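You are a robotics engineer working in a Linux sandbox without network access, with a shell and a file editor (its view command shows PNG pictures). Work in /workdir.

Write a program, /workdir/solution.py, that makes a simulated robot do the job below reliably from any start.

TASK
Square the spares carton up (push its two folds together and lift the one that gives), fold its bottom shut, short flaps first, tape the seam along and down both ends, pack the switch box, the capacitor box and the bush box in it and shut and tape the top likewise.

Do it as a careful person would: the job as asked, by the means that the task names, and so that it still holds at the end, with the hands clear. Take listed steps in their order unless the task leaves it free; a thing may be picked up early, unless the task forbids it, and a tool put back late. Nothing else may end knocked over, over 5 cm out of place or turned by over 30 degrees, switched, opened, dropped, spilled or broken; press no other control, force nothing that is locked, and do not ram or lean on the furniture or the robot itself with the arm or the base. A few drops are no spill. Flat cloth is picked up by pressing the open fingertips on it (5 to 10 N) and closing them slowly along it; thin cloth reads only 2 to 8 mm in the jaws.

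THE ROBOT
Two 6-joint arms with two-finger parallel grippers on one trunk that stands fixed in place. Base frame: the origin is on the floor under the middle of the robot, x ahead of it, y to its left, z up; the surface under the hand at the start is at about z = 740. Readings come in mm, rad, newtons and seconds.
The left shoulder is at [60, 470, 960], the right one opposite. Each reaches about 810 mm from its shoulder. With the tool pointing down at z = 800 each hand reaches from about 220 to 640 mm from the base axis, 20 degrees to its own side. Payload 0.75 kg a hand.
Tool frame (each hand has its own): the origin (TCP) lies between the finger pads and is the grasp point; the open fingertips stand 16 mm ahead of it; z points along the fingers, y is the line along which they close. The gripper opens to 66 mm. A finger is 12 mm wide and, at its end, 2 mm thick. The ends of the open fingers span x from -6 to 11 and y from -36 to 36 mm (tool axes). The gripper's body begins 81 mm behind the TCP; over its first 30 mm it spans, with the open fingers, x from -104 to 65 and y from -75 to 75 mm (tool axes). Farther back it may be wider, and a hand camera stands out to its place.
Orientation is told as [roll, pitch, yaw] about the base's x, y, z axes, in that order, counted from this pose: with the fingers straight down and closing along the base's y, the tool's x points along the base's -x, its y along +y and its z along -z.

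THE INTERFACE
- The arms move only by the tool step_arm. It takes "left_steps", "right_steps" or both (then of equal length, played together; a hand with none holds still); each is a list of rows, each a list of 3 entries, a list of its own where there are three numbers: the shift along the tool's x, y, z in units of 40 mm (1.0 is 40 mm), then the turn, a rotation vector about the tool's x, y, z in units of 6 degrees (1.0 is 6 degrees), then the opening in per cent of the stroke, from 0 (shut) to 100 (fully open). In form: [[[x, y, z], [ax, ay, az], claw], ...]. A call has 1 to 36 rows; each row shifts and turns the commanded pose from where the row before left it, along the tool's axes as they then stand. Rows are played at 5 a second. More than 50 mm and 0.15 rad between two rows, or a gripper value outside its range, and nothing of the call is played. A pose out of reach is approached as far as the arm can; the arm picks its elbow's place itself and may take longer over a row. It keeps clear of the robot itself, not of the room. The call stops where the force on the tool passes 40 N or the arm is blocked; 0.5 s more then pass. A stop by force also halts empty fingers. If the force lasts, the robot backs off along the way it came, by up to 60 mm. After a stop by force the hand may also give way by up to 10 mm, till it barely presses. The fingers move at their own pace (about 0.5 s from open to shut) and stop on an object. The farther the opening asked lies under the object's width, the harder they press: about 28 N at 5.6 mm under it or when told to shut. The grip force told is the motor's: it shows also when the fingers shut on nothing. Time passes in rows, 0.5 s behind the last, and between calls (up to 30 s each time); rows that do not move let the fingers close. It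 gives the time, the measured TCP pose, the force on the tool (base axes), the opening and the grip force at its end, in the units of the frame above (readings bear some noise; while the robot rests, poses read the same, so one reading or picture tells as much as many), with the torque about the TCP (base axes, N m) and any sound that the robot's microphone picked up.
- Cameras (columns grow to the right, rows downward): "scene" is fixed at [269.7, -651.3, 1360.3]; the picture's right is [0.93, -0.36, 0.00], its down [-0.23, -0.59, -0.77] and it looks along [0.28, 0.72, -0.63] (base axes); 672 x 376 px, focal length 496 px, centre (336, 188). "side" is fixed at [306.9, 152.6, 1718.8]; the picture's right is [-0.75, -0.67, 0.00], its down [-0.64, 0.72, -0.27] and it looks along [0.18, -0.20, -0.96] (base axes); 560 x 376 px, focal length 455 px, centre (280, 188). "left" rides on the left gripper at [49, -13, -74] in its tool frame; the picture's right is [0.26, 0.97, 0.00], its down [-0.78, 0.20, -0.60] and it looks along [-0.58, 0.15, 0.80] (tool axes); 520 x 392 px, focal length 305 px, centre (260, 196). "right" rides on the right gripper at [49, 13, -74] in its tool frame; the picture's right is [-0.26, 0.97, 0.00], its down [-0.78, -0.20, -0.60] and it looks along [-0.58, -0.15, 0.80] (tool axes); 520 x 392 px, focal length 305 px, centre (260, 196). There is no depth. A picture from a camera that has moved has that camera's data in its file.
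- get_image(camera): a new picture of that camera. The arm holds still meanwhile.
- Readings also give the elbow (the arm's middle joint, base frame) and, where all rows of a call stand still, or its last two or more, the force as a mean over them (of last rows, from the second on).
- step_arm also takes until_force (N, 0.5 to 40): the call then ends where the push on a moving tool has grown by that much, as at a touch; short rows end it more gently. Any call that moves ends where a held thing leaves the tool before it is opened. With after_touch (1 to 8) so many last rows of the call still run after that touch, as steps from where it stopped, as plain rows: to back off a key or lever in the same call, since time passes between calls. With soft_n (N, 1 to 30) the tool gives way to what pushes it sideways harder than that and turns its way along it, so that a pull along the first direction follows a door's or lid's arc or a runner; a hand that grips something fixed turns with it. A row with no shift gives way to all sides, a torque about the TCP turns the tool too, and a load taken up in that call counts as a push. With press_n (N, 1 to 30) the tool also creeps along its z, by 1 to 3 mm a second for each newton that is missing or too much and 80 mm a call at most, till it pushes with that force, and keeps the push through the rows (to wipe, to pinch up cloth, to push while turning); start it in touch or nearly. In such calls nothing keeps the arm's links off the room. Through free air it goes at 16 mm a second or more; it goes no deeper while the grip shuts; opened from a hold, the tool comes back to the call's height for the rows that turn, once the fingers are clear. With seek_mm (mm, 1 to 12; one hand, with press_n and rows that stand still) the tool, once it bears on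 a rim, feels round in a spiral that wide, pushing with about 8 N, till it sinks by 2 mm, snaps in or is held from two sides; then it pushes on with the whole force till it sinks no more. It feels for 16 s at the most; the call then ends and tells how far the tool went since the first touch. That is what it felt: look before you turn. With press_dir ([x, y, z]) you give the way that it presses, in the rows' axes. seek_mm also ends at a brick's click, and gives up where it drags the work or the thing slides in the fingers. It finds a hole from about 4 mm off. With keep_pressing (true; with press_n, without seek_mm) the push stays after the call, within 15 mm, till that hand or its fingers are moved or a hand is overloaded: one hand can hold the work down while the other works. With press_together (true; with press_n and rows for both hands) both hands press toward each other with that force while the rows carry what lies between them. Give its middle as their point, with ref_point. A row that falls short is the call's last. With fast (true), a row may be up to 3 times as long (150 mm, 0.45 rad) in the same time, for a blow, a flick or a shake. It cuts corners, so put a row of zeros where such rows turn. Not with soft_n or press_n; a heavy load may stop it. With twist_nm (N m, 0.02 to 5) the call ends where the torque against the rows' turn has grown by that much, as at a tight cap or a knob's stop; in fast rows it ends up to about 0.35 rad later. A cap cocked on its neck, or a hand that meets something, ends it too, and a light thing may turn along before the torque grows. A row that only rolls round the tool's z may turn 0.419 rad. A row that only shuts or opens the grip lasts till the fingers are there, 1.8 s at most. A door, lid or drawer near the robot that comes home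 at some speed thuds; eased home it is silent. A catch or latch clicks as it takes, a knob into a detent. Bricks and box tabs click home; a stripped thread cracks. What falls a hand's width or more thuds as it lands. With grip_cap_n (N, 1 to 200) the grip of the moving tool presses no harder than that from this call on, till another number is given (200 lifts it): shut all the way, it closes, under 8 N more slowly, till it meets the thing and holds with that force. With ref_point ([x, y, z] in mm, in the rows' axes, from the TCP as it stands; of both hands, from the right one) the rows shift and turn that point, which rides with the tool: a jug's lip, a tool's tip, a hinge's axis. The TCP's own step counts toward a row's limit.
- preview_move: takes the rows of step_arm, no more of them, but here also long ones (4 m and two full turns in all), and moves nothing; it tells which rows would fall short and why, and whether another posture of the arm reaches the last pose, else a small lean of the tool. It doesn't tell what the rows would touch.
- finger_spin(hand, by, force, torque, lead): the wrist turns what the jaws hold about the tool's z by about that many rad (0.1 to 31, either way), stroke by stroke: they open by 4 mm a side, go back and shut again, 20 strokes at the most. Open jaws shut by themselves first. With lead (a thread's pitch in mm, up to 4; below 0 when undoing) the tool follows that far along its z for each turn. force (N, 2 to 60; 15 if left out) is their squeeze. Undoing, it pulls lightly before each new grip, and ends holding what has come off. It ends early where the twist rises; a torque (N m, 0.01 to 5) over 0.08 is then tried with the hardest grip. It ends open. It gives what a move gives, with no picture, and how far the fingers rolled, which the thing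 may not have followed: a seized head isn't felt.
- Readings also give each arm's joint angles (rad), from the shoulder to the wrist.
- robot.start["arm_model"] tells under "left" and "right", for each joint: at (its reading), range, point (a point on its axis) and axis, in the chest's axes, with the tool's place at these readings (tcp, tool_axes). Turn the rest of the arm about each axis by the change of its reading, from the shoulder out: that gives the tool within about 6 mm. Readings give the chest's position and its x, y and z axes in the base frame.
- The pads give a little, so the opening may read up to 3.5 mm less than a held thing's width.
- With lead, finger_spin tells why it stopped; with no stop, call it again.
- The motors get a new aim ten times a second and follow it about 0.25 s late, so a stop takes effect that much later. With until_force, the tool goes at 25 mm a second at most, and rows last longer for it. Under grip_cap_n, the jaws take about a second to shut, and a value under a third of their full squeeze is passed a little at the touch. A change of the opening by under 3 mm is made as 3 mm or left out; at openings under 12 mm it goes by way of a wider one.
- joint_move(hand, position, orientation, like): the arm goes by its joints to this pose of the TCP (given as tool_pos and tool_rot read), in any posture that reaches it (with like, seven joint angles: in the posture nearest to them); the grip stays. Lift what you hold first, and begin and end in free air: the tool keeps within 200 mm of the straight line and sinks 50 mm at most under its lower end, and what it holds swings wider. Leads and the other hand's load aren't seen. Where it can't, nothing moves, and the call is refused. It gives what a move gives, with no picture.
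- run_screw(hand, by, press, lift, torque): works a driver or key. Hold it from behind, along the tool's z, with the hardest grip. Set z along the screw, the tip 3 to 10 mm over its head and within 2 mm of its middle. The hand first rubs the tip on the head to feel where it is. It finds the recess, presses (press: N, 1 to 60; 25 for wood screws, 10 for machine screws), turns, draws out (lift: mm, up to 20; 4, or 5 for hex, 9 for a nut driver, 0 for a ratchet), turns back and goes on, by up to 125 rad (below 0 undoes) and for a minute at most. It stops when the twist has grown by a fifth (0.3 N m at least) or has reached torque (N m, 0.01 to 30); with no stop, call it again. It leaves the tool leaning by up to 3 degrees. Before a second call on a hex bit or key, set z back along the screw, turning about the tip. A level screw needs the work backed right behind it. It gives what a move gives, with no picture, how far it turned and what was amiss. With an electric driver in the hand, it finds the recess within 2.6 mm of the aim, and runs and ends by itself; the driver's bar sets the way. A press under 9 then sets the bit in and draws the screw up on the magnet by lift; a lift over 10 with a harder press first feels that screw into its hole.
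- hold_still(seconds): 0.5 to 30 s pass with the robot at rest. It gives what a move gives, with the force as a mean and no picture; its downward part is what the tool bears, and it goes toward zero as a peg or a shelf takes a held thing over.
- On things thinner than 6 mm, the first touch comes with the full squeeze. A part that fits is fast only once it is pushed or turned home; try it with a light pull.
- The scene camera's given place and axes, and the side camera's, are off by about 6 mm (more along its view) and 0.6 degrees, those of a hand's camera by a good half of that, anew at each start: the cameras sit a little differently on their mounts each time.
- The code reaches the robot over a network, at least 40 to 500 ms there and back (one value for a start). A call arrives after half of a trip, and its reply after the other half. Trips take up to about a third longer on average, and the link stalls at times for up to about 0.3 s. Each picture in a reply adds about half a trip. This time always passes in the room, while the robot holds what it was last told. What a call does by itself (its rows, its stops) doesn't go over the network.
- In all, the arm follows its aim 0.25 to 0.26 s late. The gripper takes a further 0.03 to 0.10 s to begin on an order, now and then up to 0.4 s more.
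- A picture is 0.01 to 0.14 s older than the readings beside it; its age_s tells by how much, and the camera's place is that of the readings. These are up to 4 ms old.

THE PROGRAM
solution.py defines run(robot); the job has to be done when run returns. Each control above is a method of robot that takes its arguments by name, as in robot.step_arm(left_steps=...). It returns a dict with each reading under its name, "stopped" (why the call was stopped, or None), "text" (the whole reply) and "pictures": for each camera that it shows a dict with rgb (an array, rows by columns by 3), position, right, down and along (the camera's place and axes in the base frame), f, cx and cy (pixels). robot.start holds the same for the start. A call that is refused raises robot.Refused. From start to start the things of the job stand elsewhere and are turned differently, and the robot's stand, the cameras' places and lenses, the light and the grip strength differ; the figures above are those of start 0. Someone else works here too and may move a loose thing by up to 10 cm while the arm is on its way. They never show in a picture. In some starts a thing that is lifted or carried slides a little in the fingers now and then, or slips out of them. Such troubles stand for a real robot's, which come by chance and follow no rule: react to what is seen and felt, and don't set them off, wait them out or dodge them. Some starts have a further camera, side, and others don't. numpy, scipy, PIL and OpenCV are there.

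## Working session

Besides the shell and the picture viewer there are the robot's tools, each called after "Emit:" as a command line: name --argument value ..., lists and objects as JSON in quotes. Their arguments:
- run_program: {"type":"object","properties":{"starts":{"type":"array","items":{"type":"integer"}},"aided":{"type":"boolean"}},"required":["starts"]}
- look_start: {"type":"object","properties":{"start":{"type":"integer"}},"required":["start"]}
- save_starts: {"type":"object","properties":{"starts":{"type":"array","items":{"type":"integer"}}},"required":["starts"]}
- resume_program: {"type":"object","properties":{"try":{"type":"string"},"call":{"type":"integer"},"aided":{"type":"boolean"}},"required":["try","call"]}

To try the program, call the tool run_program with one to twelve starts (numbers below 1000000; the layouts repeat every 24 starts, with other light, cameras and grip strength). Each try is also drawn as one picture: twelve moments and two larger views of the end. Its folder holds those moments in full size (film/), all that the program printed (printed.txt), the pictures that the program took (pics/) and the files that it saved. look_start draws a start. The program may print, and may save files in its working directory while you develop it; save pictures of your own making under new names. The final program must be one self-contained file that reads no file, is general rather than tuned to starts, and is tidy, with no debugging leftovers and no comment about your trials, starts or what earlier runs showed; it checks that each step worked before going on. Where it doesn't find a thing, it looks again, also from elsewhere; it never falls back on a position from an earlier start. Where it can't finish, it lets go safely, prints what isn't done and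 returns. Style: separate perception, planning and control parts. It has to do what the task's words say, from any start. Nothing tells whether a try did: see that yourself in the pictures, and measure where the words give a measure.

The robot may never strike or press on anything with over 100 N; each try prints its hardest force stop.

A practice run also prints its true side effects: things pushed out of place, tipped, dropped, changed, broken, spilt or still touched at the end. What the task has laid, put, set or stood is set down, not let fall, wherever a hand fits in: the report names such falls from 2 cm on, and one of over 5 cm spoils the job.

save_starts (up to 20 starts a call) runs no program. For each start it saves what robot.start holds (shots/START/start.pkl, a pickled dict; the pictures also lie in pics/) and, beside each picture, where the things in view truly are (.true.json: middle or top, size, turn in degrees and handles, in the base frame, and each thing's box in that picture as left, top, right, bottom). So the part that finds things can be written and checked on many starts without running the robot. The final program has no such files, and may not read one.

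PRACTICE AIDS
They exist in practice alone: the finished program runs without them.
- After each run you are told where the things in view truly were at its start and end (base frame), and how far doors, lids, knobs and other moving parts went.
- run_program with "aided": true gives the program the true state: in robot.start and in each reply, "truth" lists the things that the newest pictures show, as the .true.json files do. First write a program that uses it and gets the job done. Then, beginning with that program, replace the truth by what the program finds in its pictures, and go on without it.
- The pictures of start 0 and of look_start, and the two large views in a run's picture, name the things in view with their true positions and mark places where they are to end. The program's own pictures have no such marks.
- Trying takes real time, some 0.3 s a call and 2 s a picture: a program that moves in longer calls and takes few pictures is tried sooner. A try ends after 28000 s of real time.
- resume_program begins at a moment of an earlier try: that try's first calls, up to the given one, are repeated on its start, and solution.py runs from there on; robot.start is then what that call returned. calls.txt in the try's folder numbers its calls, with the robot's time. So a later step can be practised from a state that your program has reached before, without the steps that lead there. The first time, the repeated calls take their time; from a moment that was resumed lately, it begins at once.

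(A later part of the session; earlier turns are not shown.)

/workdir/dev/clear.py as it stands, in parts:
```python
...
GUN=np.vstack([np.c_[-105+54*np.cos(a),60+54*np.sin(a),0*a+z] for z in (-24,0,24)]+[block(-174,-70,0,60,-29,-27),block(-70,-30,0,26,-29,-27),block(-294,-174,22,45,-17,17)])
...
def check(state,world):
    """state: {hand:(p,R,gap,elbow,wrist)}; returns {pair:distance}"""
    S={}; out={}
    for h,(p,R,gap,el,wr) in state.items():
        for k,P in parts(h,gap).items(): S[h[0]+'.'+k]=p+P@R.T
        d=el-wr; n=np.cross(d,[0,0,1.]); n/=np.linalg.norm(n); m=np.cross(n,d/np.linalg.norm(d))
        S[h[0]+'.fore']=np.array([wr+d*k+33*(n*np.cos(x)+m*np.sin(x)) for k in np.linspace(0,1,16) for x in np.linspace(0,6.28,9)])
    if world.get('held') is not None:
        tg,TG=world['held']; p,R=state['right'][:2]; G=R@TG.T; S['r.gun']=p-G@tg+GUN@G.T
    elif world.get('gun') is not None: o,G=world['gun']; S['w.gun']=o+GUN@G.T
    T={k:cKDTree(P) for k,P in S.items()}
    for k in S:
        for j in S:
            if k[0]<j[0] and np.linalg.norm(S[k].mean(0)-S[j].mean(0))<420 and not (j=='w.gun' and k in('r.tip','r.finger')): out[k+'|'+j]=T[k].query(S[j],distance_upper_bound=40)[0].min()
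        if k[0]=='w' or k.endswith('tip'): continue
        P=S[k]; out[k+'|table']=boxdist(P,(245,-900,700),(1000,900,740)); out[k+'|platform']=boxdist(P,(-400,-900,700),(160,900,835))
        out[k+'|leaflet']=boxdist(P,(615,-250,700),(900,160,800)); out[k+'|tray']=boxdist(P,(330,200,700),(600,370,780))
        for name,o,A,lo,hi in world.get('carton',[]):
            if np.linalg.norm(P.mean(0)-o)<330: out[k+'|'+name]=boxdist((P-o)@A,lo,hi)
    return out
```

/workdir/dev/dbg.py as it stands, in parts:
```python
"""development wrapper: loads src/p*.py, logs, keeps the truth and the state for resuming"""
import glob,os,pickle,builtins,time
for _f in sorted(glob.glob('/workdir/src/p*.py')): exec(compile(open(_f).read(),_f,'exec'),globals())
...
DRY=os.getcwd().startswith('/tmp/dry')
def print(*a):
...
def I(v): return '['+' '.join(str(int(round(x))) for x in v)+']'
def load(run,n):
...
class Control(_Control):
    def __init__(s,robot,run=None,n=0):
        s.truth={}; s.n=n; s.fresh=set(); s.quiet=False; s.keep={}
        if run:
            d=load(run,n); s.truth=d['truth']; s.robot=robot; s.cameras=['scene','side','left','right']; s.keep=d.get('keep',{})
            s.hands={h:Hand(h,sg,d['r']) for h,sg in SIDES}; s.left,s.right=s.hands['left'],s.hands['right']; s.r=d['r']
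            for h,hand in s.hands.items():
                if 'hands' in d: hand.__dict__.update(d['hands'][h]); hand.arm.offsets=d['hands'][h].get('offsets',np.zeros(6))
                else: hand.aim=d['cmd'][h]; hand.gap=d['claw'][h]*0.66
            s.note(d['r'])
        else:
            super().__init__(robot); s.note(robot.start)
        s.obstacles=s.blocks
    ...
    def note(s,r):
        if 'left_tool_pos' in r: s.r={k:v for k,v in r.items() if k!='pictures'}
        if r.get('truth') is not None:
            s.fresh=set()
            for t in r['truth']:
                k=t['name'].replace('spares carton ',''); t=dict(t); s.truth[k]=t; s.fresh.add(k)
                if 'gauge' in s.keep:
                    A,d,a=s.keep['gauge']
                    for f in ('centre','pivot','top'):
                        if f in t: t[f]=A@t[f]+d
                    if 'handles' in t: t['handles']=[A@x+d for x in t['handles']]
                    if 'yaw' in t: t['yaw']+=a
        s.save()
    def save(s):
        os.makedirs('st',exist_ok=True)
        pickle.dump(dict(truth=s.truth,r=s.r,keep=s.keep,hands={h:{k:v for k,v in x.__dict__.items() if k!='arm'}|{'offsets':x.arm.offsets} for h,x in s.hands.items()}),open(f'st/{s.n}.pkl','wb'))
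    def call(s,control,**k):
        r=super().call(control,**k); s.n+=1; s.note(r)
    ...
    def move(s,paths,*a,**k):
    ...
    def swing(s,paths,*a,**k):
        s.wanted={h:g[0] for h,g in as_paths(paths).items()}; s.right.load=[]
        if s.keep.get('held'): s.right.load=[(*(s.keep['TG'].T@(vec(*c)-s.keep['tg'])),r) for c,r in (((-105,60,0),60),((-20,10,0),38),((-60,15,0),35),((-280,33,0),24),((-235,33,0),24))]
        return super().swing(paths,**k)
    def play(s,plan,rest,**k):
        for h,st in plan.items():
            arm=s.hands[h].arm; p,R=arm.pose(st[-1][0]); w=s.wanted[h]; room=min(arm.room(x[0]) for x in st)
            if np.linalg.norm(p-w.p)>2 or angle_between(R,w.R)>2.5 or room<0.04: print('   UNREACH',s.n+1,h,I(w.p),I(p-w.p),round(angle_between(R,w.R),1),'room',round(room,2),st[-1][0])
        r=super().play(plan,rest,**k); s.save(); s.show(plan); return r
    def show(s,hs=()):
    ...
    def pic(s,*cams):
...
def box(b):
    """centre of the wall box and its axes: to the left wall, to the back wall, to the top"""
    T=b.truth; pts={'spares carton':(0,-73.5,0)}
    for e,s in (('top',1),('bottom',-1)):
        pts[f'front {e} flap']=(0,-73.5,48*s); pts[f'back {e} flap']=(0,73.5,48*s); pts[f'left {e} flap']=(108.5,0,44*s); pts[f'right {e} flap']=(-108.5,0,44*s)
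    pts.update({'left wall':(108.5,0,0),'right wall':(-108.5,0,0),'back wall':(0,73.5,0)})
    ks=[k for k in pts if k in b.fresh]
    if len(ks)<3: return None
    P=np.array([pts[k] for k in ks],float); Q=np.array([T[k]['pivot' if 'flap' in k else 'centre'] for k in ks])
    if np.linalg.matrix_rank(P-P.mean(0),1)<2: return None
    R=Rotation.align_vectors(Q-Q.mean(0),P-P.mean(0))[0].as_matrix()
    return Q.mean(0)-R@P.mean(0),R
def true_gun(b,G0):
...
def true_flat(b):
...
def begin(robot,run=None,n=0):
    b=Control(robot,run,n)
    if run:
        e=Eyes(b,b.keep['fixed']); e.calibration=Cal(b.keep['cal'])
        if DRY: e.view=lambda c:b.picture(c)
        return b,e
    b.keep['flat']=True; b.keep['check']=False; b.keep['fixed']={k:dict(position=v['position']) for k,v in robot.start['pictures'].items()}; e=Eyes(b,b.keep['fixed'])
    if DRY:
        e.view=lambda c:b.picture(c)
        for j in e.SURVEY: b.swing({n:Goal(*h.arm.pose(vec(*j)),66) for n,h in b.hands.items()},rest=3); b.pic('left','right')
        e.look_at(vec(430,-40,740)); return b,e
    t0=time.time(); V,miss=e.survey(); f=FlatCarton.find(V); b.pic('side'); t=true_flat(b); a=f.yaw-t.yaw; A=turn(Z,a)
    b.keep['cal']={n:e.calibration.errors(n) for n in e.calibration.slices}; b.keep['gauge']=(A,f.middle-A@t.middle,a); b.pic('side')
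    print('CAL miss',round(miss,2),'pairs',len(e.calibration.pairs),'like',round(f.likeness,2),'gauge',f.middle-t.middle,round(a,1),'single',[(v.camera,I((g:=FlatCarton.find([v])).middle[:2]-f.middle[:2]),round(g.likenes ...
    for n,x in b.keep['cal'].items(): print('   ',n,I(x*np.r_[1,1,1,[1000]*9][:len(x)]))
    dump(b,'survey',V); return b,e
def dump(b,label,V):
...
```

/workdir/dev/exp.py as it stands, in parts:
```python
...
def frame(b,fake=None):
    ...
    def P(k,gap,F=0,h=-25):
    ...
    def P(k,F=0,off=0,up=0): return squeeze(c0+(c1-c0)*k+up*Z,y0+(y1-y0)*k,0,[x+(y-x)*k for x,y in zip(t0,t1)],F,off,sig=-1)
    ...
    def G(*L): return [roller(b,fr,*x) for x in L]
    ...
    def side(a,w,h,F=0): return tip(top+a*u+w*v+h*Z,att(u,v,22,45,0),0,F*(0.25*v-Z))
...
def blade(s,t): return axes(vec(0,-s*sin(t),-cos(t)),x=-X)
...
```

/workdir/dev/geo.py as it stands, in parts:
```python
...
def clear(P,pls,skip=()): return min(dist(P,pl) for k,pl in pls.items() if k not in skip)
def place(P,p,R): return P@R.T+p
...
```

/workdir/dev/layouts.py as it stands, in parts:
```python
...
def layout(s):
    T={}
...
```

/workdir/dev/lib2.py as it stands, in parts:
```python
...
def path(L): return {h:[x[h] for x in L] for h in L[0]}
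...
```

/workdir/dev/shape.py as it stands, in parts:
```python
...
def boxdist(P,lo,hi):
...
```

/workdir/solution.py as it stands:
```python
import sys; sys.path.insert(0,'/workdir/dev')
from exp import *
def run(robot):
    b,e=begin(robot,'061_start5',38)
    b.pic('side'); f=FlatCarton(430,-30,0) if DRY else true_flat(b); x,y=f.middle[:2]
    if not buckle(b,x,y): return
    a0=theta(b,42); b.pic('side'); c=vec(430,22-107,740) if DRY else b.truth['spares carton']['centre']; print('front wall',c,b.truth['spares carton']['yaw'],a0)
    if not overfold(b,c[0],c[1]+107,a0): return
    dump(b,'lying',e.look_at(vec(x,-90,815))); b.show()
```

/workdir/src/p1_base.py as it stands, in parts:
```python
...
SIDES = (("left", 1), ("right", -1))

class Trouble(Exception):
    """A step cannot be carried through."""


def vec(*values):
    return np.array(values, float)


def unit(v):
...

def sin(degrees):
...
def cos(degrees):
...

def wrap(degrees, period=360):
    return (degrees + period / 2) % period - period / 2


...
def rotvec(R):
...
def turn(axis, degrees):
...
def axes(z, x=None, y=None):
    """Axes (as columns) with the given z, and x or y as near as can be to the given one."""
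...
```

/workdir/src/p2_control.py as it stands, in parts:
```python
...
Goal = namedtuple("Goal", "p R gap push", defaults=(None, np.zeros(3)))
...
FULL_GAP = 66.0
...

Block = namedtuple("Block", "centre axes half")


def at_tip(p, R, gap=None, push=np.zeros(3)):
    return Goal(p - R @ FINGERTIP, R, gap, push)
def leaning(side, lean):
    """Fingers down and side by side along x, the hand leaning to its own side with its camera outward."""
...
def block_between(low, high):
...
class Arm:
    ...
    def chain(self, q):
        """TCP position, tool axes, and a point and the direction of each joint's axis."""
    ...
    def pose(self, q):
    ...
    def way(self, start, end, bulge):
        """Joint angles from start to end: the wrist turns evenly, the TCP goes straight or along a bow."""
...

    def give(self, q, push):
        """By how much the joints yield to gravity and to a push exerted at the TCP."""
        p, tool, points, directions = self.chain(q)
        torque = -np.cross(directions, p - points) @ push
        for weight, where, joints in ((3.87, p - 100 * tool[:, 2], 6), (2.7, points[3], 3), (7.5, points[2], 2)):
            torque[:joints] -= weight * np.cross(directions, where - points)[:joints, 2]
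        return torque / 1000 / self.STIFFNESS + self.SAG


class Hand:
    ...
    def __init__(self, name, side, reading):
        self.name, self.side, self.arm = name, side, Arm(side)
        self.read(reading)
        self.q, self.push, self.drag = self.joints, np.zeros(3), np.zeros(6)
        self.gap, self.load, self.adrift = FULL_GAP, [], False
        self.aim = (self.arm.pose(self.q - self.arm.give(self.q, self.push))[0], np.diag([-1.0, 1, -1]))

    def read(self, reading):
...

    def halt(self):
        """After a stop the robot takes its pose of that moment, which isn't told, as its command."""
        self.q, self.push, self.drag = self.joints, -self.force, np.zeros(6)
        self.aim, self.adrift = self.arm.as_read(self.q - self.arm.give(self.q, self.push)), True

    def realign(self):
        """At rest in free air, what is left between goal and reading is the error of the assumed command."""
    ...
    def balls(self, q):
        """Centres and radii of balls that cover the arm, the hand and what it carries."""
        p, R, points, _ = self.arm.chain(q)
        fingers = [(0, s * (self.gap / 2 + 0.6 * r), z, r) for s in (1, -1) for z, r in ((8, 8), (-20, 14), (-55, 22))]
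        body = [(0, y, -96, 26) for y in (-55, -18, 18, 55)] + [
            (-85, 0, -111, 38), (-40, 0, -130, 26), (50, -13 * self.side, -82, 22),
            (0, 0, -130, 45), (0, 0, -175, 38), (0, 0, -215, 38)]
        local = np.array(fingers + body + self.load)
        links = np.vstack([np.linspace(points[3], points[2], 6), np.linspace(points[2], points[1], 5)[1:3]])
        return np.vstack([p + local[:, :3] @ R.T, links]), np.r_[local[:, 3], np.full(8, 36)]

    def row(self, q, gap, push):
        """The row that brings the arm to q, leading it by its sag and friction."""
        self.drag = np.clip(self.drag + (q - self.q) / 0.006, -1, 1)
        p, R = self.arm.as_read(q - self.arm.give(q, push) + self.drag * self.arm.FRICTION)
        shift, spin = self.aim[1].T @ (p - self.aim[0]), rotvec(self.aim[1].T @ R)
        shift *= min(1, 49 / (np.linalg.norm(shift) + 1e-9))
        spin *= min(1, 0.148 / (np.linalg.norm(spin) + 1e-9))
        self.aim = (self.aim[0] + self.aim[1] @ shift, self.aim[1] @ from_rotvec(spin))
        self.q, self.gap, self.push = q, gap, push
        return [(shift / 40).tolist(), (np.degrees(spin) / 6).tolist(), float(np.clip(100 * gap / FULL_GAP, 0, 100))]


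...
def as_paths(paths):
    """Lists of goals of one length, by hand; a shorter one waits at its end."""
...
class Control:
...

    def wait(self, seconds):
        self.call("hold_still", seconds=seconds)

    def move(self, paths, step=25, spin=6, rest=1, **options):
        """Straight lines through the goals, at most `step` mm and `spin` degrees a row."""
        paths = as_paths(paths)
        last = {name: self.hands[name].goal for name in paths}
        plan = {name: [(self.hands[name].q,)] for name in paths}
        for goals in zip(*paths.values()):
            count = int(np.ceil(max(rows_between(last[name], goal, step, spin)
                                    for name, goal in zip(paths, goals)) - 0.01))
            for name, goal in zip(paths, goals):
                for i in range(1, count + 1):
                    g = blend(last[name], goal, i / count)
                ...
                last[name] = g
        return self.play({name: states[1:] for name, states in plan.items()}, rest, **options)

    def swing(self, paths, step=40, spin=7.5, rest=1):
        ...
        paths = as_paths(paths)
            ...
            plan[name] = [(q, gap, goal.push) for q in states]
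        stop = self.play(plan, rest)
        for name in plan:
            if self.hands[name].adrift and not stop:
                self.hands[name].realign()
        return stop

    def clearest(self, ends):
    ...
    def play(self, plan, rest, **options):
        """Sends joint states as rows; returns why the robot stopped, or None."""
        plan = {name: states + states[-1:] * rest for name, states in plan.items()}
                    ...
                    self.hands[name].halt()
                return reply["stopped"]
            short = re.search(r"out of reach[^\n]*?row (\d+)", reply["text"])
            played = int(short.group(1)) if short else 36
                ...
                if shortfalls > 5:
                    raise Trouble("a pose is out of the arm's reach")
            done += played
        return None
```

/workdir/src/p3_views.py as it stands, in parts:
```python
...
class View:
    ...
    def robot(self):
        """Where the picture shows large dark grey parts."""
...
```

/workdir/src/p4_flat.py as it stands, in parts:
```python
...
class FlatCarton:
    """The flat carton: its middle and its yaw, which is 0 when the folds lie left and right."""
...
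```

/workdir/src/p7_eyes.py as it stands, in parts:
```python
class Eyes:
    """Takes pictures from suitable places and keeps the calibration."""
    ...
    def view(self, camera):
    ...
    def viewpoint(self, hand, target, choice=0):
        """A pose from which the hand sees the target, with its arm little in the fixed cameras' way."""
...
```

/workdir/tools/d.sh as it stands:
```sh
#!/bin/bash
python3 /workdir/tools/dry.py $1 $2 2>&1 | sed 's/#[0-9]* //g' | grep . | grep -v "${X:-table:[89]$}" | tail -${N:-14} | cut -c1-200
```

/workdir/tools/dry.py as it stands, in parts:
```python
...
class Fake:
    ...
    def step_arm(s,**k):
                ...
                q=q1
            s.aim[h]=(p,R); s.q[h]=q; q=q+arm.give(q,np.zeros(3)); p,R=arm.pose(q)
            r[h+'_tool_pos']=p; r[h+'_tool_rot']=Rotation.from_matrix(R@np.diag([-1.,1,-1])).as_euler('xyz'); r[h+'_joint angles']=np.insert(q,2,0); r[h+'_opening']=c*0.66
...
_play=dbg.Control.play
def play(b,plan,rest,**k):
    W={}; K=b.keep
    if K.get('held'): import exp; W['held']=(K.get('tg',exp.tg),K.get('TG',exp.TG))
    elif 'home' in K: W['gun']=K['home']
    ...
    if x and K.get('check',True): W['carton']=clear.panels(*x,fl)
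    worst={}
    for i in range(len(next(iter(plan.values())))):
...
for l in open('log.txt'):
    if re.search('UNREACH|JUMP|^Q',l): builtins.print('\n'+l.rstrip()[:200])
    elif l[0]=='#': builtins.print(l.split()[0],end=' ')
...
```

```bash
cd /tmp; python3 - <<'E'
import sys; sys.path.insert(0,'/workdir/dev')
from dbg import *
import builtins
for run,n in (('064_start5',77),('056_start22',325)):
    d=load(run,n); builtins.print(run)
    for k,t in d['truth'].items():
        if any(w in k for w in('flap','wall','spares carton')): builtins.print(' ',k,*[a[0]+str(np.round(np.array(v,float),1).tolist()) for a,v in t.items() if a in('centre','pivot','size','now','yaw','top')])
E
```

```text
064_start5
  spares carton c[430.1, -86.0, 742.0] s[220.0, 96.0, 4.0] y-88.5
  back bottom flap c[343.0, -82.7, 895.0] p[381.0, -82.4, 895.0] n-0.0
  front bottom flap c[343.1, -88.7, 743.0] p[381.1, -87.4, 742.0] n1.2
  left bottom flap c[344.1, 26.3, 819.0] p[383.1, 27.6, 819.0] n-0.2
  left top flap c[509.1, 30.7, 819.0] p[471.1, 29.4, 819.0] n0.0
  left wall c[427.1, 28.0, 819.0] p[427.1, 29.0, 894.0] n92.0
  back wall c[430.0, -81.0, 895.0] p[432.0, -191.0, 893.0] n88.0
  front top flap c[516.1, -84.2, 742.0] p[478.1, -85.6, 742.0] n0.9
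  back top flap c[516.0, -79.2, 896.0] p[478.0, -79.6, 895.0] n-0.4
  right bottom flap c[350.0, -197.7, 819.0] p[388.0, -196.4, 819.0] n-0.0
  right top flap c[515.0, -192.3, 818.0] p[477.0, -194.6, 819.0] n1.2
  right wall c[432.0, -195.0, 819.0] p[432.0, -196.0, 743.0] n92.0
056_start22
  spares carton c[444.0, -10.0, 790.0] s[220.0, 96.0, 4.0] y-71.0
  back bottom flap c[335.0, -47.0, 742.0] p[299.0, -60.0, 742.0] n90.0
  front bottom flap c[408.0, -22.0, 742.0] p[444.0, -10.0, 742.0] n90.0
  left bottom flap c[348.0, 35.0, 745.0] p[336.0, 71.0, 746.0] n89.7
  back wall c[299.0, -60.0, 790.0] p[336.0, -163.0, 790.0] n90.3
  left wall c[336.0, 71.0, 790.0] p[265.0, 45.0, 790.0] n89.7
  back top flap c[326.0, -51.0, 864.0] p[299.0, -60.0, 838.0] n47.6
  front top flap c[416.0, -20.0, 862.0] p[444.0, -10.0, 838.0] n51.4
  left top flap c[348.0, 35.0, 836.0] p[336.0, 71.0, 834.0] n87.2
  right wall c[407.0, -141.0, 790.0] p[478.0, -115.0, 790.0] n89.7
  right top flap c[395.0, -105.0, 836.0] p[407.0, -141.0, 834.0] n86.9
  right bottom flap c[395.0, -105.0, 745.0] p[407.0, -141.0, 746.0] n89.7
```

```bash
cd /workdir
for r in 048 044 043; do echo == $r; sed 's/ w\[[^]]*\]//; s/ ||.*//; s/dG.*roller/roller/' runs/${r}_start22/log.txt | cut -c1-120 | head -30; done; ls runs/059_start22/pics | grep png | tr '\n' ' '
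```

```text
== 048
#194 541s
#195 545s |l [419 -49 928] e[2 1 4] F[-1 2 15]
   SOUND heard: rip
#196 547s |r [290 -22 1110] e[-7 4 -2] F[0 -5 1] o22
     gun [313 -52 926] roller uvh [98 1 14]
#198 549s |r [254 0 1101] e[-8 1 -6] F[-1 -4 -6] o22
     gun [283 -34 918] roller uvh [133 -2 6]
   SOUND heard: rip
#200 552s |r [261 -2 1084] e[-2 0 -4] F[-3 4 -1] o22
     gun [291 -34 901] roller uvh [126 3 -11]
   SOUND heard: rip
#202 556s |r [213 35 1045] e[6 -3 -5] F[-2 -2 -5] o23
     gun [295 -33 892] roller uvh [124 6 -20]
#204 558s |r [211 35 1004] e[4 -3 -3] F[-3 3 -3] o23
     gun [294 -32 852] roller uvh [126 7 -60]
   SOUND heard: snap
#206 561s |r [238 15 1034] e[-2 1 2] F[-4 7 -1] o23
     gun [288 -28 859] roller uvh [132 6 -53]
#208 564s |r [241 13 1146] e[-2 1 -2] F[0 1 -8] o23
     gun [262 -12 961] roller uvh [163 4 49]
== 044
#190 533s
#191 538s |l [475 -26 959] e[-2 1 0] F[-4 4 -1]
   SOUND heard: rip, rip
#192 542s |r [285 -21 1104] e[-10 4 -4] F[-1 -4 -3] o22
     gun [326 -63 925] roller uvh [81 0 14]
   SOUND heard: rip
#195 544s |l [450 -73 926] e[11 7 2] F[-2 6 10]
#198 548s |r [211 28 1071] e[-14 4 -6] F[0 -5 -5] o22
     gun [292 -59 930] roller uvh [111 -16 18]
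#201 551s |r [196 38 1071] e[-14 4 -6] F[2 -6 -5] o22
     gun [278 -48 929] roller uvh [129 -15 17]
#204 553s |r [189 44 1065] e[-11 2 -5] F[1 -4 -5] o22
     gun [272 -44 924] roller uvh [136 -16 12]
#207 555s |r [202 38 1040] e[-4 1 -10] F[-4 7 -3] o22
     gun [282 -47 896] roller uvh [126 -12 -16]
   SOUND heard: snap, rip
#210 558s |r [204 37 1012] e[-2 0 -4] F[-4 2 -2] o22
     gun [284 -46 867] roller uvh [125 -11 -45]
   SOUND heard: snap
#213 561s |r [226 21 1030] e[-6 2 -4] F[-4 7 -5] o22
     gun [280 -44 865] roller uvh [129 -11 -47]
#216 564s |r [248 7 1045] e[-3 1 -2] F[-3 7 -4] o22
     gun [278 -40 867] roller uvh [133 -9 -45]
#219 565s |r [240 11 1044] e[-3 -1 0] F[0 -2 -5] o22
     gun [273 -37 868] roller uvh [139 -10 -44]
#222 568s |r [215 30 1041] e[-1 -1 0] F[0 -4 -4] o22
     gun [260 -25 868] roller uvh [156 -7 -44]
#225 571s |r [208 35 1130] e[0 -1 0] F[0 -5 -5] o22
     gun [249 -22 957] roller uvh [167 -11 45]
== 043
#190 533s
#191 538s |l [460 -14 960] e[-1 1 0] F[-4 4 -1]
   SOUND heard: rip, rip
#192 541s |r [309 -36 1113] e[-7 4 -2] F[0 -3 2] o22
     gun [326 -62 926] roller uvh [82 1 14]
#194 544s |l [437 -55 927] e[7 5 2] F[-3 8 21]
#197 548s |r [205 31 1066] e[-13 2 -9] F[0 -2 -4] o22
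     gun [292 -55 927] roller uvh [113 -13 15]
   SOUND heard: rip
#199 551s |r [211 38 1060] e[6 -1 10] F[-2 1 6] o22
     gun [301 -52 926] roller uvh [108 -5 14]
   SOUND heard: rip
#201 553s |r [218 36 1032] e[13 -2 19] F[0 2 11] o24
     gun [318 -75 927] roller uvh [80 -14 15]
   SOUND heard: rip
#203 556s |r [243 18 1057] e[16 -5 25] F[-2 4 10] o25
     gun [325 -83 926] roller uvh [70 -17 14]
#205 558s |r [260 5 1073] e[16 -6 31] F[-1 4 12] o25
     gun [329 -86 927] roller uvh [65 -17 15]
#207 560s |r [271 -5 1085] e[10 -4 35] F[-3 2 15] o25
     gun [323 -86 926] roller uvh [70 -21 15]
#209 562s |r [272 -3 1083] e[11 -2 43] F[-4 1 20] o25
     gun [323 -87 927] roller uvh [69 -21 15]
#211 565s |r [224 29 1063] e[8 -1 22] F[1 -3 9] o26
     gun [287 -79 929] roller uvh [104 -35 17]
   SOUND heard: snap
#213 568s |r [208 35 1130] e[0 -2 0] F[-1 -5 -6] o22
     gun [232 -38 965] roller uvh [172 -33 53]
428_side.png 429_scene.png 431_scene.png 433_scene.png 435_scene.png 437_scene.png 439_scene.png 441_scene.png 445_scene.png 448_scene.png 450_scene.png 452_scene.png 454_scene.png 463_side.png 464_scene.png 
```

```bash
cd /workdir; sed -n '3,16p' runs/061_start5/solution.py | cut -c1-300; cat dev/layouts.py; cd /tmp; python3 - <<'E'
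import sys; sys.path.insert(0,'/workdir/dev')
from dbg import *
import builtins
from layouts import layout
d=load('061_start5',38); builtins.print(d['truth']['red tape gun']['centre'],d['truth']['red tape gun']['yaw'])
for s in range(24):
    L=layout(s); g=L['red tape gun']; G=turn(Z,g['yaw']); roll=vec(*g['centre'])+G@vec(141-105,-50.5+60,0)
    t=L['spares tray']; A=turn(Z,t['yaw']); P=np.array([vec(*t['centre'])+A@vec(a,b,0) for a in np.linspace(-135,135,55) for b in(-65,65)]); near=P[np.abs(P[:,0]-430)<45][:,1].min()
    bx=min(L[k]['centre'][1] for k in ('switch box','capacitor box','bush box'))
    c=L['spares carton']; m=vec(*c['centre'])+turn(Z,c['yaw'])@vec(75,0,0)
    builtins.print(s,'roll',I(roll[:2]),'edge',round(roll[1]+54),'tray',round(near),round(P[:,1].min()),'box',bx,'gap',round(near-roll[1]-54),'carton',I(m[:2]),round(c['yaw']+90),'order',''.join(k[0] for k in sorted(('switch box','capacitor box','bush box'),key=lambda k:L[k]['centre'][0])),[round(L[k]['yaw']) for k in ('switch box','capacitor box','bush box')])
E
```

```text
def blade(s,t): return axes(vec(0,-s*sin(t),-cos(t)),x=-X)
def run(robot):
    b,e=begin(robot); f=true_flat(b)
    m1=vec(430,-30,740)
    def on(k,z,F=0):
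        A=turn(Z,f.yaw*(1-k)); m=f.middle+(m1-f.middle)*k
        return {n:tip(m+A@vec(0,s*125,z),A@own(s,4),66,-F*Z) for n,s in SIDES}
    b.keep['check']=False
    b.swing(both([on(0,70),on(0,12),on(1,12)])); b.move(on(0,35)); dump(b,'flatnear',e.views()); b.pic('side'); f=true_flat(b)
    b.move([on(0,35),on(0,12,9)][1],6,rest=2); b.move(both([on(k,12,9) for k in np.linspace(0,1,5)]),10); b.move(on(1,60))
    dump(b,'flatmoved',e.views()); b.pic('side'); f=FlatCarton(430,-30,0) if DRY else true_flat(b); print('FLAT',f.middle,f.yaw); x,y=f.middle[:2]
    def two(yl,pr,F,tl,tr,zl=743,lb=True,rb=False,down=2):
        pl=vec(x,yl,zl); pr=vec(x,*pr); u=unit(pl-pr)*F
        return dict(left=tip(pl,blade(1,tl) if lb else own(1,tl),0 if lb else 66,-u*(1,1,0)-down*Z),right=tip(pr,blade(-1,tr) if rb else own(-1,tr),0 if rb else 66,u))
import glob,json,pickle,re,numpy as np
def layout(s):
    T={}
    for f in glob.glob(f'/workdir/shots/{s}/pics/*.true.json'): T.update({t['name']:t for t in json.load(open(f))['things']})
    return T
[ 462.  -310.7  769. ] -10.500000000000004Traceback (most recent call last):
  File "<stdin>", line 7, in <module>
KeyError: 'red tape gun'
```

```bash
cd /tmp; python3 - <<'E'
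import sys; sys.path.insert(0,'/workdir/dev')
from dbg import *
import builtins
from layouts import layout
for s in range(24):
    L=layout(s)
    if not all(k in L for k in('red tape gun','spares tray','spares carton','switch box','capacitor box','bush box')): builtins.print(s,'missing'); continue
    g=L['red tape gun']; G=turn(Z,g['yaw']); roll=vec(*g['centre'])+G@vec(141-105,-50.5+60,0)
    t=L['spares tray']; A=turn(Z,t['yaw']); P=np.array([vec(*t['centre'])+A@vec(a,b,0) for a in np.linspace(-65,65,2) for b in np.linspace(-135,135,55)]); near=P[np.abs(P[:,0]-430)<45][:,1].min()
    bx=min(L[k]['centre'][1] for k in ('switch box','capacitor box','bush box'))
    c=L['spares carton']; m=vec(*c['centre'])+turn(Z,c['yaw'])@vec(75,0,0)
    builtins.print(s,'roll',I(roll[:2]),'edge',round(roll[1]+54),'tray',round(near),round(P[:,1].min()),'box',bx,'carton',I(m[:2]),round(c['yaw']+90),''.join(k[0] for k in sorted(('switch box','capacitor box','bush box'),key=lambda k:L[k]['centre'][0])),[round(L[k]['yaw']) for k in ('switch box','capacitor box','bush box')])
E
```

```text
0 missing
1 roll [468 -304] edge -250 tray 183 165 box 242.0 carton [414 -70] 9 cbs [-69, -76, -73]
2 missing
3 roll [487 -322] edge -268 tray 204 184 box 256.0 carton [500 -41] 5 cbs [-94, -101, -98]
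4 missing
5 roll [499 -309] edge -255 tray 216 198 box 272.0 carton [438 -14] 19 cbs [-97, -104, -101]
6 roll [469 -292] edge -238 tray 181 177 box 249.0 carton [472 -23] 1 cbs [-79, -86, -82]
7 roll [480 -332] edge -278 tray 212 189 box 264.0 carton [414 -67] -18 cbs [-98, -105, -102]
8 missing
9 missing
10 roll [474 -328] edge -274 tray 183 162 box 239.0 carton [429 -66] 13 cbs [-101, -108, -105]
11 missing
12 missing
13 missing
14 missing
15 missing
16 missing
17 roll [464 -300] edge -246 tray 185 177 box 247.0 carton [461 -53] 12 cbs [-82, -89, -85]
18 missing
19 missing
20 missing
21 missing
22 roll [508 -366] edge -312 tray 220 220 box 285.0 carton [452 -45] 0 cbs [-87, -93, -90]
23 missing
```

```bash
cd /workdir; python3 - <<'E'
s=open('src/p1_base.py').read()
s=s.replace('''class Trouble(Exception):
    """A step cannot be carried through."""
''','''class Trouble(Exception):
    """A step cannot be carried through."""


class Mishap(Trouble):
    """An attempt was cut short; another one may work."""
''')
s=s.replace('''def wrap(degrees''','''def tan(degrees):
    return np.tan(np.radians(degrees))


def bearing(v):
    return np.degrees(np.arctan2(v[1], v[0]))


def wrap(degrees''')
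open('src/p1_base.py','w').write(s)
s=open('src/p2_control.py').read()
s=s.replace('''    def give(self, q, push):
        """By how much the joints yield to gravity and to a push exerted at the TCP."""
        p, tool, points, directions = self.chain(q)
        torque = -np.cross(directions, p - points) @ push
''','''    def give(self, q, forces=()):
        """By how much the joints yield to gravity and to forces that the hand exerts at points in its axes."""
        p, tool, points, directions = self.chain(q)
        torque = np.zeros(6)
        for force, point in forces:
            torque -= np.cross(directions, p + tool @ point - points) @ force
''')
s=s.replace('''Block = namedtuple("Block", "centre axes half")
''','''Block = namedtuple("Block", "centre axes half")
Load = namedtuple("Load", "balls weight centre contact", defaults=((), 0, np.zeros(3), np.zeros(3)))
Load.__doc__ = "What a hand carries, in its axes: balls that cover it, its weight, and where it meets the work."
''')
s=s.replace('''self.gap, self.load, self.adrift = FULL_GAP, [], False
        self.aim = (self.arm.pose(self.q - self.arm.give(self.q, self.push))[0]''','''self.gap, self.load, self.adrift = FULL_GAP, Load(), False
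        self.aim = (self.arm.pose(self.q - self.give(self.q, self.push))[0]''')
s=s.replace('''    def halt(self):''','''    def give(self, q, push):
        return self.arm.give(q, [(push, self.load.contact), (self.load.weight * Z, self.load.centre)])

    def halt(self):''')
s=s.replace("self.joints, -self.force, np.zeros(6)","self.joints, -self.force - self.load.weight * Z, np.zeros(6)")
s=s.replace("self.q - self.arm.give(self.q, self.push)","self.q - self.give(self.q, self.push)").replace("q - self.arm.give(q, push)","q - self.give(q, push)")
s=s.replace("fingers + body + self.load)","fingers + body + list(self.load.balls))")
s=s.replace('''        return self.play({name: states[1:] for name, states in plan.items()}, rest, **options)''','''        self.play({name: states[1:] for name, states in plan.items()}, rest, **options)''')
s=s.replace('''        stop = self.play(plan, rest)
        for name in plan:
            if self.hands[name].adrift and not stop:
                self.hands[name].realign()
        return stop
''','''        self.play(plan, rest)
        for name in plan:
            if self.hands[name].adrift:
                self.hands[name].realign()
''')
s=s.replace('"""Sends joint states as rows; returns why the robot stopped, or None."""','"""Sends joint states as rows."""')
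s=s.replace('''                return reply["stopped"]
''','''                raise Mishap(reply["stopped"])
''').replace('raise Trouble("a pose is out','raise Mishap("a pose is out').replace('''            done += played
        return None
''','''            done += played
''')
s=s.replace('''    def wait(self, seconds):''','''    def lift(self, height, step=15):
        self.move({name: Goal(hand.goal.p + height * Z, hand.goal.R) for name, hand in self.hands.items()}, step)

    def wait(self, seconds):''')
open('src/p2_control.py','w').write(s)
s=open('tools/dry.py').read().replace("arm.give(q,np.zeros(3))","arm.give(q)"); open('tools/dry.py','w').write(s)
E
cat > src/p5_carton.py <<'E'
Panel = namedtuple("Panel", "name corner across out")


class Carton:
    """The opened carton, lying with its working end toward the robot or standing with that end up.

    u runs along the seam, to the left at yaw 0, and v across it, away from the robot. `shear` is the angle between
    long and short walls. `flaps` are the working end's (left, right, far, near), 0 straight and 90 shut.
    `closed` tells that the other end is shut.
    """

    HALF_LONG, HALF_SHORT, HALF_HEIGHT = 111.5, 76.5, 48.0
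    SHORT_FLAP, LONG_FLAP, SHORT_DROP = 75.0, 75.0, 4.0

    def __init__(self, x, y, yaw, lying, closed, shear=90.0, flaps=(0, 0, 0, 0), likeness=1.0):
        self.x, self.y, self.yaw, self.lying, self.closed = x, y, yaw, lying, closed
        self.shear, self.flaps, self.likeness = shear, tuple(flaps), likeness
        self.place = vec(x, y, TABLE)
        self.u, self.v = vec(-sin(yaw), cos(yaw), 0), vec(cos(yaw), sin(yaw), 0)
        self.end, upright = (-self.v, Z) if lying else (Z, self.v)
        self.across = upright * sin(shear) - self.u * cos(shear)
        if lying:
            self.centre = self.place + 2 * Z + self.HALF_SHORT * self.across
        else:
            self.centre = self.place + self.standing_height(closed) * Z
        self.top = self.centre + self.HALF_HEIGHT * self.end

    @classmethod
    def standing_height(cls, closed):
        return cls.HALF_HEIGHT + (2 if closed else cls.LONG_FLAP + 0.5)

    def but(self, **changes):
        names = ("x", "y", "yaw", "lying", "closed", "shear", "flaps", "likeness")
        return Carton(**{name: getattr(self, name) for name in names} | changes)

    def panels(self):
        """Walls and flaps, each with a corner and its two sides from there."""
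        long, short = self.HALF_LONG * self.u, self.HALF_SHORT * self.across
        panels = []
        for i, (offset, half) in enumerate(((long, short), (-long, short), (short, long), (-short, long))):
            middle, inward = self.centre + offset, unit(np.cross(half, self.end))
            inward *= -np.sign(inward @ offset)
            drop, length = (self.SHORT_DROP, self.SHORT_FLAP) if i < 2 else (0, self.LONG_FLAP)
            rise, inset = (self.HALF_HEIGHT - drop) * self.end, half - 4 * unit(half)
            panels.append(Panel(("wall", i), middle - half - rise, 2 * half, 2 * rise))
            for name, sense, angle in (("flap", 1, self.flaps[i]), ("foot", -1, 90 * self.closed)):
                panels.append(Panel((name, i), middle - inset + sense * rise, 2 * inset,
                                    length * (sense * cos(angle) * self.end + sin(angle) * inward)))
        return panels

    def blocks(self):
        return [Block(corner + (across + out) / 2, axes(np.cross(across, out), x=across),
                      vec(np.linalg.norm(across) / 2, np.linalg.norm(out) / 2, 1.5))
                for _, corner, across, out in self.panels()]
E
cat > src/p6_things.py <<'E'
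Kind = namedtuple("Kind", "name size hues")
BOXES = (Kind("switch box", (80, 46, 36), (50, 90)), Kind("capacitor box", (70, 42, 34), (100, 120)),
         Kind("bush box", (60, 40, 30), (19, 30)))


class Box:
    """A small box that stands upright: the middle of its top, and the bearing of its long side."""

    def __init__(self, kind, top, yaw, likeness=1.0):
        self.kind, self.top, self.yaw, self.likeness = kind, top, yaw, likeness

    def block(self):
        return Block(self.top - self.kind.size[2] / 2 * Z, turn(Z, self.yaw), vec(*self.kind.size) / 2 + 5)


class Gun:
    """The tape gun. Its origin is the roller's middle; x runs from the handle to it, z along it, y to the blade."""

    ROLL, GRIP = vec(-105, 60, 0), vec(-187, 33.5, -10)
    LYING_HEIGHT, WEIGHT = TABLE + 29, 3.8
    BALLS = ((ROLL, 60), (vec(-20, 10, 0), 38), (vec(-60, 15, 0), 35), (vec(-235, 33, 0), 24), (vec(-280, 33, 0), 24))

    def __init__(self, origin, frame, likeness=1.0):
        self.origin, self.frame, self.likeness = origin, frame, likeness

    def at(self, points):
        return self.origin + points @ self.frame.T

    def moved(self, p, R):
        """This gun, given in the axes of a hand that is at this pose, in the base's."""
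        return Gun(p + R @ self.origin, R @ self.frame, self.likeness)

    def within(self, p, R):
        """This gun in the axes of a hand that is at this pose."""
        return Gun(R.T @ (self.origin - p), R.T @ self.frame, self.likeness)

    def block(self):
        return Block(self.at(vec(-141, 50.5, 0)), self.frame, vec(154, 63, 29))

    def load(self):
        return Load([(*self.at(centre), radius) for centre, radius in self.BALLS], self.WEIGHT,
                    self.at(vec(-115, 40, 0)), self.origin)
E
cat > src/p8_plans.py <<'E'
# ---------------------------------------------------------------------------
# Planning: the goals of the hands for each piece of work.
# ---------------------------------------------------------------------------

FLAT_PLACE, OPENING_PLACE = vec(392, -32, TABLE), vec(440, -85, TABLE)
FOLDING_POSE, TAPING_POSE, TIPPING_POSE = (365, -15, 13), (385, -105, 55), (415, -25, 0)
LYING_PLACE = vec(455, -25, TABLE)


def both(goal_of_side):
    return {name: goal_of_side(side) for name, side in SIDES}


def path(*steps):
    return {name: [step[name] for step in steps] for name in steps[0]}


def edgewise(side, lean):
    """Fingers down and one behind the other along y, the hand leaning to its own side."""
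    return axes(vec(0, -side * sin(lean), -cos(lean)), x=-X)


def attitude(carton, lean_u, lean_v, camera):
    """Fingers down, the hand leaning toward u and v, with its camera at that angle from u toward v."""
    return axes(-Z - carton.u * tan(lean_u) - carton.v * tan(lean_v),
                x=carton.u * cos(camera) + carton.v * sin(camera))


def on_flat(flat, share, height, force=0):
    """Both hands on the flat carton, that share of the way to its working place."""
    A, middle = turn(Z, flat.yaw * (1 - share)), flat.middle + (FLAT_PLACE - flat.middle) * share
    return both(lambda side: at_tip(middle + A @ vec(0, side * 125, height), A @ leaning(side, 4),
                                    FULL_GAP, -force * Z))


def at_folds(left, right, force, leans, down=3):
    """The fingertips at the two folds, pushing them together; the left ones also bear on the table."""
    push = force * unit(left - right)
    return {"left": at_tip(left, leaning(1, leans[0]), FULL_GAP, -push * (1, 1, 0) - down * Z),
            "right": at_tip(right, leaning(-1, leans[1]), 44, push)}


def over_corner(carton, shear, forward=0, down=0, off=0, up=0):
    """The open right jaws astride the lying carton's upper right corner, as it is at that shear."""
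    lean = np.interp(shear, (60, 100, 120), (20, 9, 0))
    corner = carton.place - (110 + 150 * cos(shear)) * carton.u + (6 + 150 * sin(shear)) * Z
    middle = corner + (67 - off - 34 * cos(lean)) * carton.u + (3 + up - 34 * sin(lean)) * Z
    return at_tip(middle, turn(Z, carton.yaw) @ edgewise(-1, lean), FULL_GAP, forward * carton.u - down * Z)


def at_left_fold(carton, off=0, up=0, force=0, lean=50):
    """The shut left fingers as a stop for the lying carton's lower left corner."""
    return at_tip(carton.place + (113 + off) * carton.u + (3 + up) * Z, turn(Z, carton.yaw) @ edgewise(1, lean),
                  0, -force * (Z + carton.u))


def by_short_flaps(centre, yaw, tip, gap, back=0, force=0):
    """Both hands at the short flaps of a carton that is tipped up from lying by that angle."""
    A = turn(Z, yaw) @ turn(Y, tip)
    R = axes(A @ vec(cos(12), 0, -sin(12)), y=A[:, 1])
    return both(lambda side: Goal(centre + A @ vec(-90, side * Carton.HALF_LONG, 30) - back * R[:, 2], R,
                                  gap, force * Z))


def by_end_walls(centre, yaw, tip, force=0, off=0):
    """The fingertips square on the end walls of a carton that is tipped over from standing by that angle."""
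    A = turn(Z, yaw) @ turn(Y, tip)
    spot, u = centre + A @ vec(-45, 0, 14), A[:, 1]
    return both(lambda side: at_tip(spot + side * u * (113 + off), axes(-side * u, x=A @ turn(Y, -65) @ -Z), 26,
                                    -side * u * force + 0.6 * Z * (force > 0)))


def beside_end_walls(carton, force=0, off=0, up=0):
    """The open, sloping fingers at the end walls of the standing carton, to slide it on the table."""
    def goal(side):
        slope = np.interp(carton.yaw, (10, 55), (40, 47.5 - 2.5 * side))
        R = axes(-side * carton.u * cos(slope) - Z * sin(slope), x=-Z)
        return at_tip(carton.top + side * carton.u * (114 + off) + (up - 28) * Z, R, FULL_GAP,
                      -side * carton.u * force)

    return both(goal)


def sliding_stations(carton, pose):
    """Poses on the way to another one: a turn, a shift along the seam, where fingers don't slip, and a turn."""
    shift = vec(*pose[:2], TABLE) - carton.place
    heading = np.clip(wrap(bearing(shift) - 100, 180) + 10, -25, 55) if np.linalg.norm(shift) > 25 else carton.yaw
    corners = np.array([(carton.x, carton.y, carton.yaw), (carton.x, carton.y, heading), (*pose[:2], heading), pose])
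    return [carton.but(x=x, y=y, yaw=yaw) for a, b in zip(corners, corners[1:])
            for x, y, yaw in np.linspace(a, b, int(abs(b[2] - a[2]) / 10) + 2)[1:]]


def on_flap(carton, long, side, angle, radius, along, force, off, R):
    """Shut fingers at a flap: a force above 0 folds it in, one below 0 out."""
    out, hinge_axis = (side * carton.v, carton.u) if long else (side * carton.u, carton.v)
    hinge = carton.top + (out * Carton.HALF_SHORT if long else out * Carton.HALF_LONG - Carton.SHORT_DROP * Z)
    inward = -out * cos(angle) - Z * sin(angle)
    spot = hinge + radius * (Z * cos(angle) - out * sin(angle)) + along * hinge_axis - off * inward
    return at_tip(spot, R, 0, force * inward)


def spreading(carton, long):
    """From above the open end, down between two facing flaps and out over the walls."""
    leans, along = ({1: 32, -1: -30}, 12) if long else ({1: 20, -1: -15}, 0)
    return [both(lambda side: on_flap(carton, long, side, angle, radius, side * along, force, -3,
                                      attitude(carton, leans[side], 0, 90 + 90 * side)))
            for angle, radius, force in ((14, 110, 0), (22, 58, 0), (0, 56, -1), (-30, 56, -3),
                                         (-60, 56, -5), (-96, 56, -7))]


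def behind_flap(start):
    """Angle, radius and force on the way from above to the back of a flap that stands at this angle."""
    return [(0.5 * start - 13, 125, 0), (start - 14, 94, 0), (start - 19, 69, 0), (start / 2 - 8, 60, 1)]


def folding_shorts(carton):
    """Both short flaps in, and as far past shut as they go, so that they spring back to nearly shut."""
    def goal(side, angle, radius, force):
        R = axes(-Z - side * carton.u * tan(15) + carton.v * tan(20), x=-side * carton.u * cos(50) - carton.v * sin(50))
        return on_flap(carton, False, side, angle, radius, 28, force, 4, R)

    stations = behind_flap(min(*carton.flaps[:2], 0)) + [
        (0, 54, 3), (30, 52, 5), (60, 52, 6), (90, 52, 6), (105, 52, 6), (120, 52, 7), (135, 52, 8), (138, 52, 9)]
    return [both(lambda side: goal(side, *station)) for station in stations]


def folding_longs(carton):
    """Both long flaps in, over the edges of the short ones, and down."""
    def goal(side, out, angle, radius, force):
        R = attitude(carton, 40, out - 6, 180) if side > 0 else attitude(carton, -30, -out, 0)
        return on_flap(carton, True, side, angle, radius, side * np.clip(angle - 45, 0, 30) * 0.6, force, 2, R)

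    start = min(*carton.flaps[2:], 0)
    stations = behind_flap(start) + [(0, 62, 3), (14, 62, 6), (24, 62, 8), (32, 62, 9), (40, 62, 9),
                                     (48, 62, 7), (60, 60, 7), (75, 56, 7), (92, 50, 9)]
    return [both(lambda side: goal(side, -start * np.interp(i, (2, 4), (0.3, 0)), *station))
            for i, station in enumerate(stations)]


def on_long_flaps(carton, along, height, force=0):
    """The open left hand across the seam, a finger on each long flap."""
    return at_tip(carton.top + along * carton.u + height * Z, attitude(carton, 35, 0, 0), FULL_GAP, -force * Z)


def beside_seam(carton, across, height, force=0):
    """The shut left hand on the far flap, out of the tape gun's way."""
    return at_tip(carton.top + 10 * carton.u + across * carton.v + height * Z, attitude(carton, 22, 45, 0), 0,
                  force * (0.25 * carton.v - Z))


def gun_in_hand(slope):
    """The gun in the axes of a hand that grips its handle with the fingers at that slope to it."""
    return Gun(np.zeros(3), np.eye(3)).within(Gun.GRIP, axes(vec(cos(slope), 0, -sin(slope)), y=-Y))


def holding(held, gun, gap=0, push=np.zeros(3)):
    """The hand's goal that brings the held gun to the given place."""
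    R = gun.frame @ held.frame.T
    return Goal(gun.origin - R @ held.origin, R, gap, push)


def over_handle(gun, held, up, pitch, gap, back=0):
    """The hand above its grip on the lying gun, pitched toward the roller's end."""
    p, R = holding(held, gun)[:2]
    return Goal(p + up * Z - back * gun.frame[:, 0], turn(gun.frame[:, 1], -pitch) @ R, gap)


def rolling(carton, held, along, height, lean, forward=0, up=0):
    """The roller on the seam's line, with the handle leaning ahead by that angle."""
    x, y = -carton.u * sin(lean) - Z * cos(lean), -carton.u * cos(lean) + Z * sin(lean)
    gun = Gun(carton.top + along * carton.u + height * Z, np.column_stack([x, y, np.cross(x, y)]))
    return holding(held, gun, 0, forward * carton.u + up * Z)


def above_box(box, height, gap):
    R = axes(-Z, x=turn(Z, wrap(box.yaw + 115, 180) - 115) @ X)
    return Goal(box.top + (height - 3) * Z, R, gap)


def in_carton(carton, kind, height, gap=None):
    """The left hand with a box at its place in the carton, leaning away from the end wall."""
    along, roll = ((0, 4), (56, -10), (-54, 14))[BOXES.index(kind)]
    p = carton.place + along * carton.u - 14 * carton.v + (6 + kind.size[2] + height) * Z
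    return Goal(p + carton.u * roll * max(height - 30, 0) / 70, axes(-Z - carton.u * tan(roll), x=-carton.v), gap)
E
cat > src/p9_job.py <<'E'
# ---------------------------------------------------------------------------
# The job: each step looks, acts, and looks again to see that it worked.
# ---------------------------------------------------------------------------

class Job:
    ROOM = [block_between((245, -900, 700), (1000, 900, TABLE)), block_between((-400, -900, 700), (160, 900, 835)),
            block_between((615, -250, 700), (1000, 200, 1005))]

    def __init__(self, robot):
        self.control = Control(robot)
        self.control.obstacles = self.obstacles
        self.eyes = Eyes(self.control, robot.start["pictures"])
        self.move, self.swing = self.control.move, self.control.swing
        self.flat = self.carton = self.gun = self.held = None
        self.boxes = {}

    def obstacles(self):
        things = list(self.boxes.values()) + ([self.gun] if self.gun and not self.held else [])
        return self.ROOM + [thing.block() for thing in things] + (self.carton.blocks() if self.carton else [])

    # Squaring up

    def drag_flat(self):
        self.swing(path(on_flat(self.flat, 0, 70), on_flat(self.flat, 0, 12), on_flat(self.flat, 1, 12)))
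        self.move(on_flat(self.flat, 0, 40))
        self.confirm_flat()
        self.move(on_flat(self.flat, 0, 32))
        self.move(on_flat(self.flat, 0, 12, 9), 6, rest=2)
        self.move(path(*[on_flat(self.flat, share, 12, 9) for share in np.linspace(0, 1, 5)]), 10)
        self.move(on_flat(self.flat, 1, 60))

    def open_flat(self):
        """Pushes the folds together, lifts the right one, and follows it up as the carton gives."""
        def folds(left, right, rise, *rest):
            return at_folds(self.flat.middle + left * along + Z, self.flat.middle - right * along + rise * Z, *rest)

        def lifted(force, leans):
            return at_folds(stop + Z, stop + vec(0, -364, 85), force, leans)

        def opened(shear, force=3, lean=None):
            left = OPENING_PLACE + np.interp(shear, (30, 85), (stop[1] - OPENING_PLACE[1], 113)) * Y + 6 * Z
            right = left + vec(0, -229 - 150 * cos(shear), 150 * sin(shear) - 14)
            return at_folds(left, right, force, (36, np.interp(shear, (30, 90), (0, -12))), 0)

        along, stop = turn(Z, self.flat.yaw) @ Y, OPENING_PLACE + 160 * Y
        high = {name: goal._replace(p=goal.p + 60 * Z) for name, goal in folds(198, 198, 2, 0, (16, 12), 0).items()}
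        self.swing(path(high, lifted(0, (42, -10))))
        self.confirm_flat()
        self.move(folds(197, 197, 2, 0, (16, 12)), 10)
        self.move(path(folds(186, 186, 2, 2, (18, 14)), folds(187, 187, 2, 9, (18, 14))), 3, rest=2)
        self.move(folds(187, 178, 75, 10, (22, 6)), 5)
        self.check_span()
        self.move(path(lifted(11, (26, 2)), lifted(11, (35, 0))), 8, 3)
        self.check_span()
        for force, *leans in ((16, 35, 0), (20, 35, 0), (22, 35, 0), (22, 35, -10), (23, 42, -10), (23, 42, 5),
                              (23, 30, 5), (23, 28, -12), (23, 38, -5)):
            self.move(lifted(force, leans), 6, 3, rest=3)
            if self.span() < 362:
                break
        else:
            self.move(path(lifted(10, (26, 2)), folds(187, 178, 75, 10, (22, 6)), folds(187, 187, 4, 8, (18, 14))), 6)
            raise Mishap("the folds did not give")
        self.move(path(*[opened(shear) for shear in (45, 60, 75, 88)]), 10, 4)
        self.control.wait(3)
        left = opened(88, 0)["left"]
        rights = [opened(shear, 0)["right"] for shear in (70, 50, 34)]
        self.move({"right": rights + [rights[-1]._replace(p=rights[-1].p + vec(0, -15, 15)),
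                                      rights[-1]._replace(p=rights[-1].p + vec(0, 0, 100))],
                   "left": [left] * 3 + [left._replace(p=left.p + vec(0, 25, 20)),
                                         left._replace(p=left.p + vec(0, 35, 90))]}, 15)

    def span(self):
        return np.linalg.norm(self.control.left.tip - self.control.right.tip)

    def check_span(self):
        if self.span() < 362:
            raise Mishap("the fingers lost the folds")

    def crease_walls(self):
        """Folds the walls as far past square as they go, from where they spring back to square."""
        def corner(*how):
            return {"right": over_corner(self.carton, *how)}

        start = self.carton.shear
        self.swing({"right": [over_corner(self.carton, start, off=15, up=55), over_corner(self.carton, 136)],
                    "left": [at_left_fold(self.carton, 35, 50), at_left_fold(self.carton)]})
        self.confirm_carton()
        self.move({"right": over_corner(self.carton, start, off=15, up=2),
                   "left": at_left_fold(self.carton, 12, 0, 1)}, 10)
        self.move(corner(start, 3) | {"left": at_left_fold(self.carton, 0, 0, 2)}, 6)
        self.move(path(*[corner(*how) for how in ((45, 4, 1), (58, 4, 1), (70, 5, 2), (85, 6, 4), (95, 6, 8),
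                                                  (102, 4, 17)) if how[0] > start]), 8, rest=2)
        self.move({"left": [at_left_fold(self.carton, 35, 35), at_left_fold(self.carton, 140, 150, 0, 30)]})
        self.move(path(corner(110, 3, 17), corner(120, 2, 16), corner(130, 1, 16), corner(137, 1, 16)), 8)
        self.control.wait(4)
        self.move(path(corner(120, 0, 4), corner(100, 0, 2), corner(90, 0, 0, 15), corner(90, 0, 0, 15, 70)), 10)

    # Turning the carton

    def stand_up(self):
        """Pinches both short flaps of the lying carton and sets it on its other end."""
        def tipped(share):
            centre = carton.centre + (goal.centre - carton.centre) * share
            centre[2] = TABLE + 22 + max(78 * cos(90 * share) + height * sin(90 * share), 93 + (height - 78) * share)
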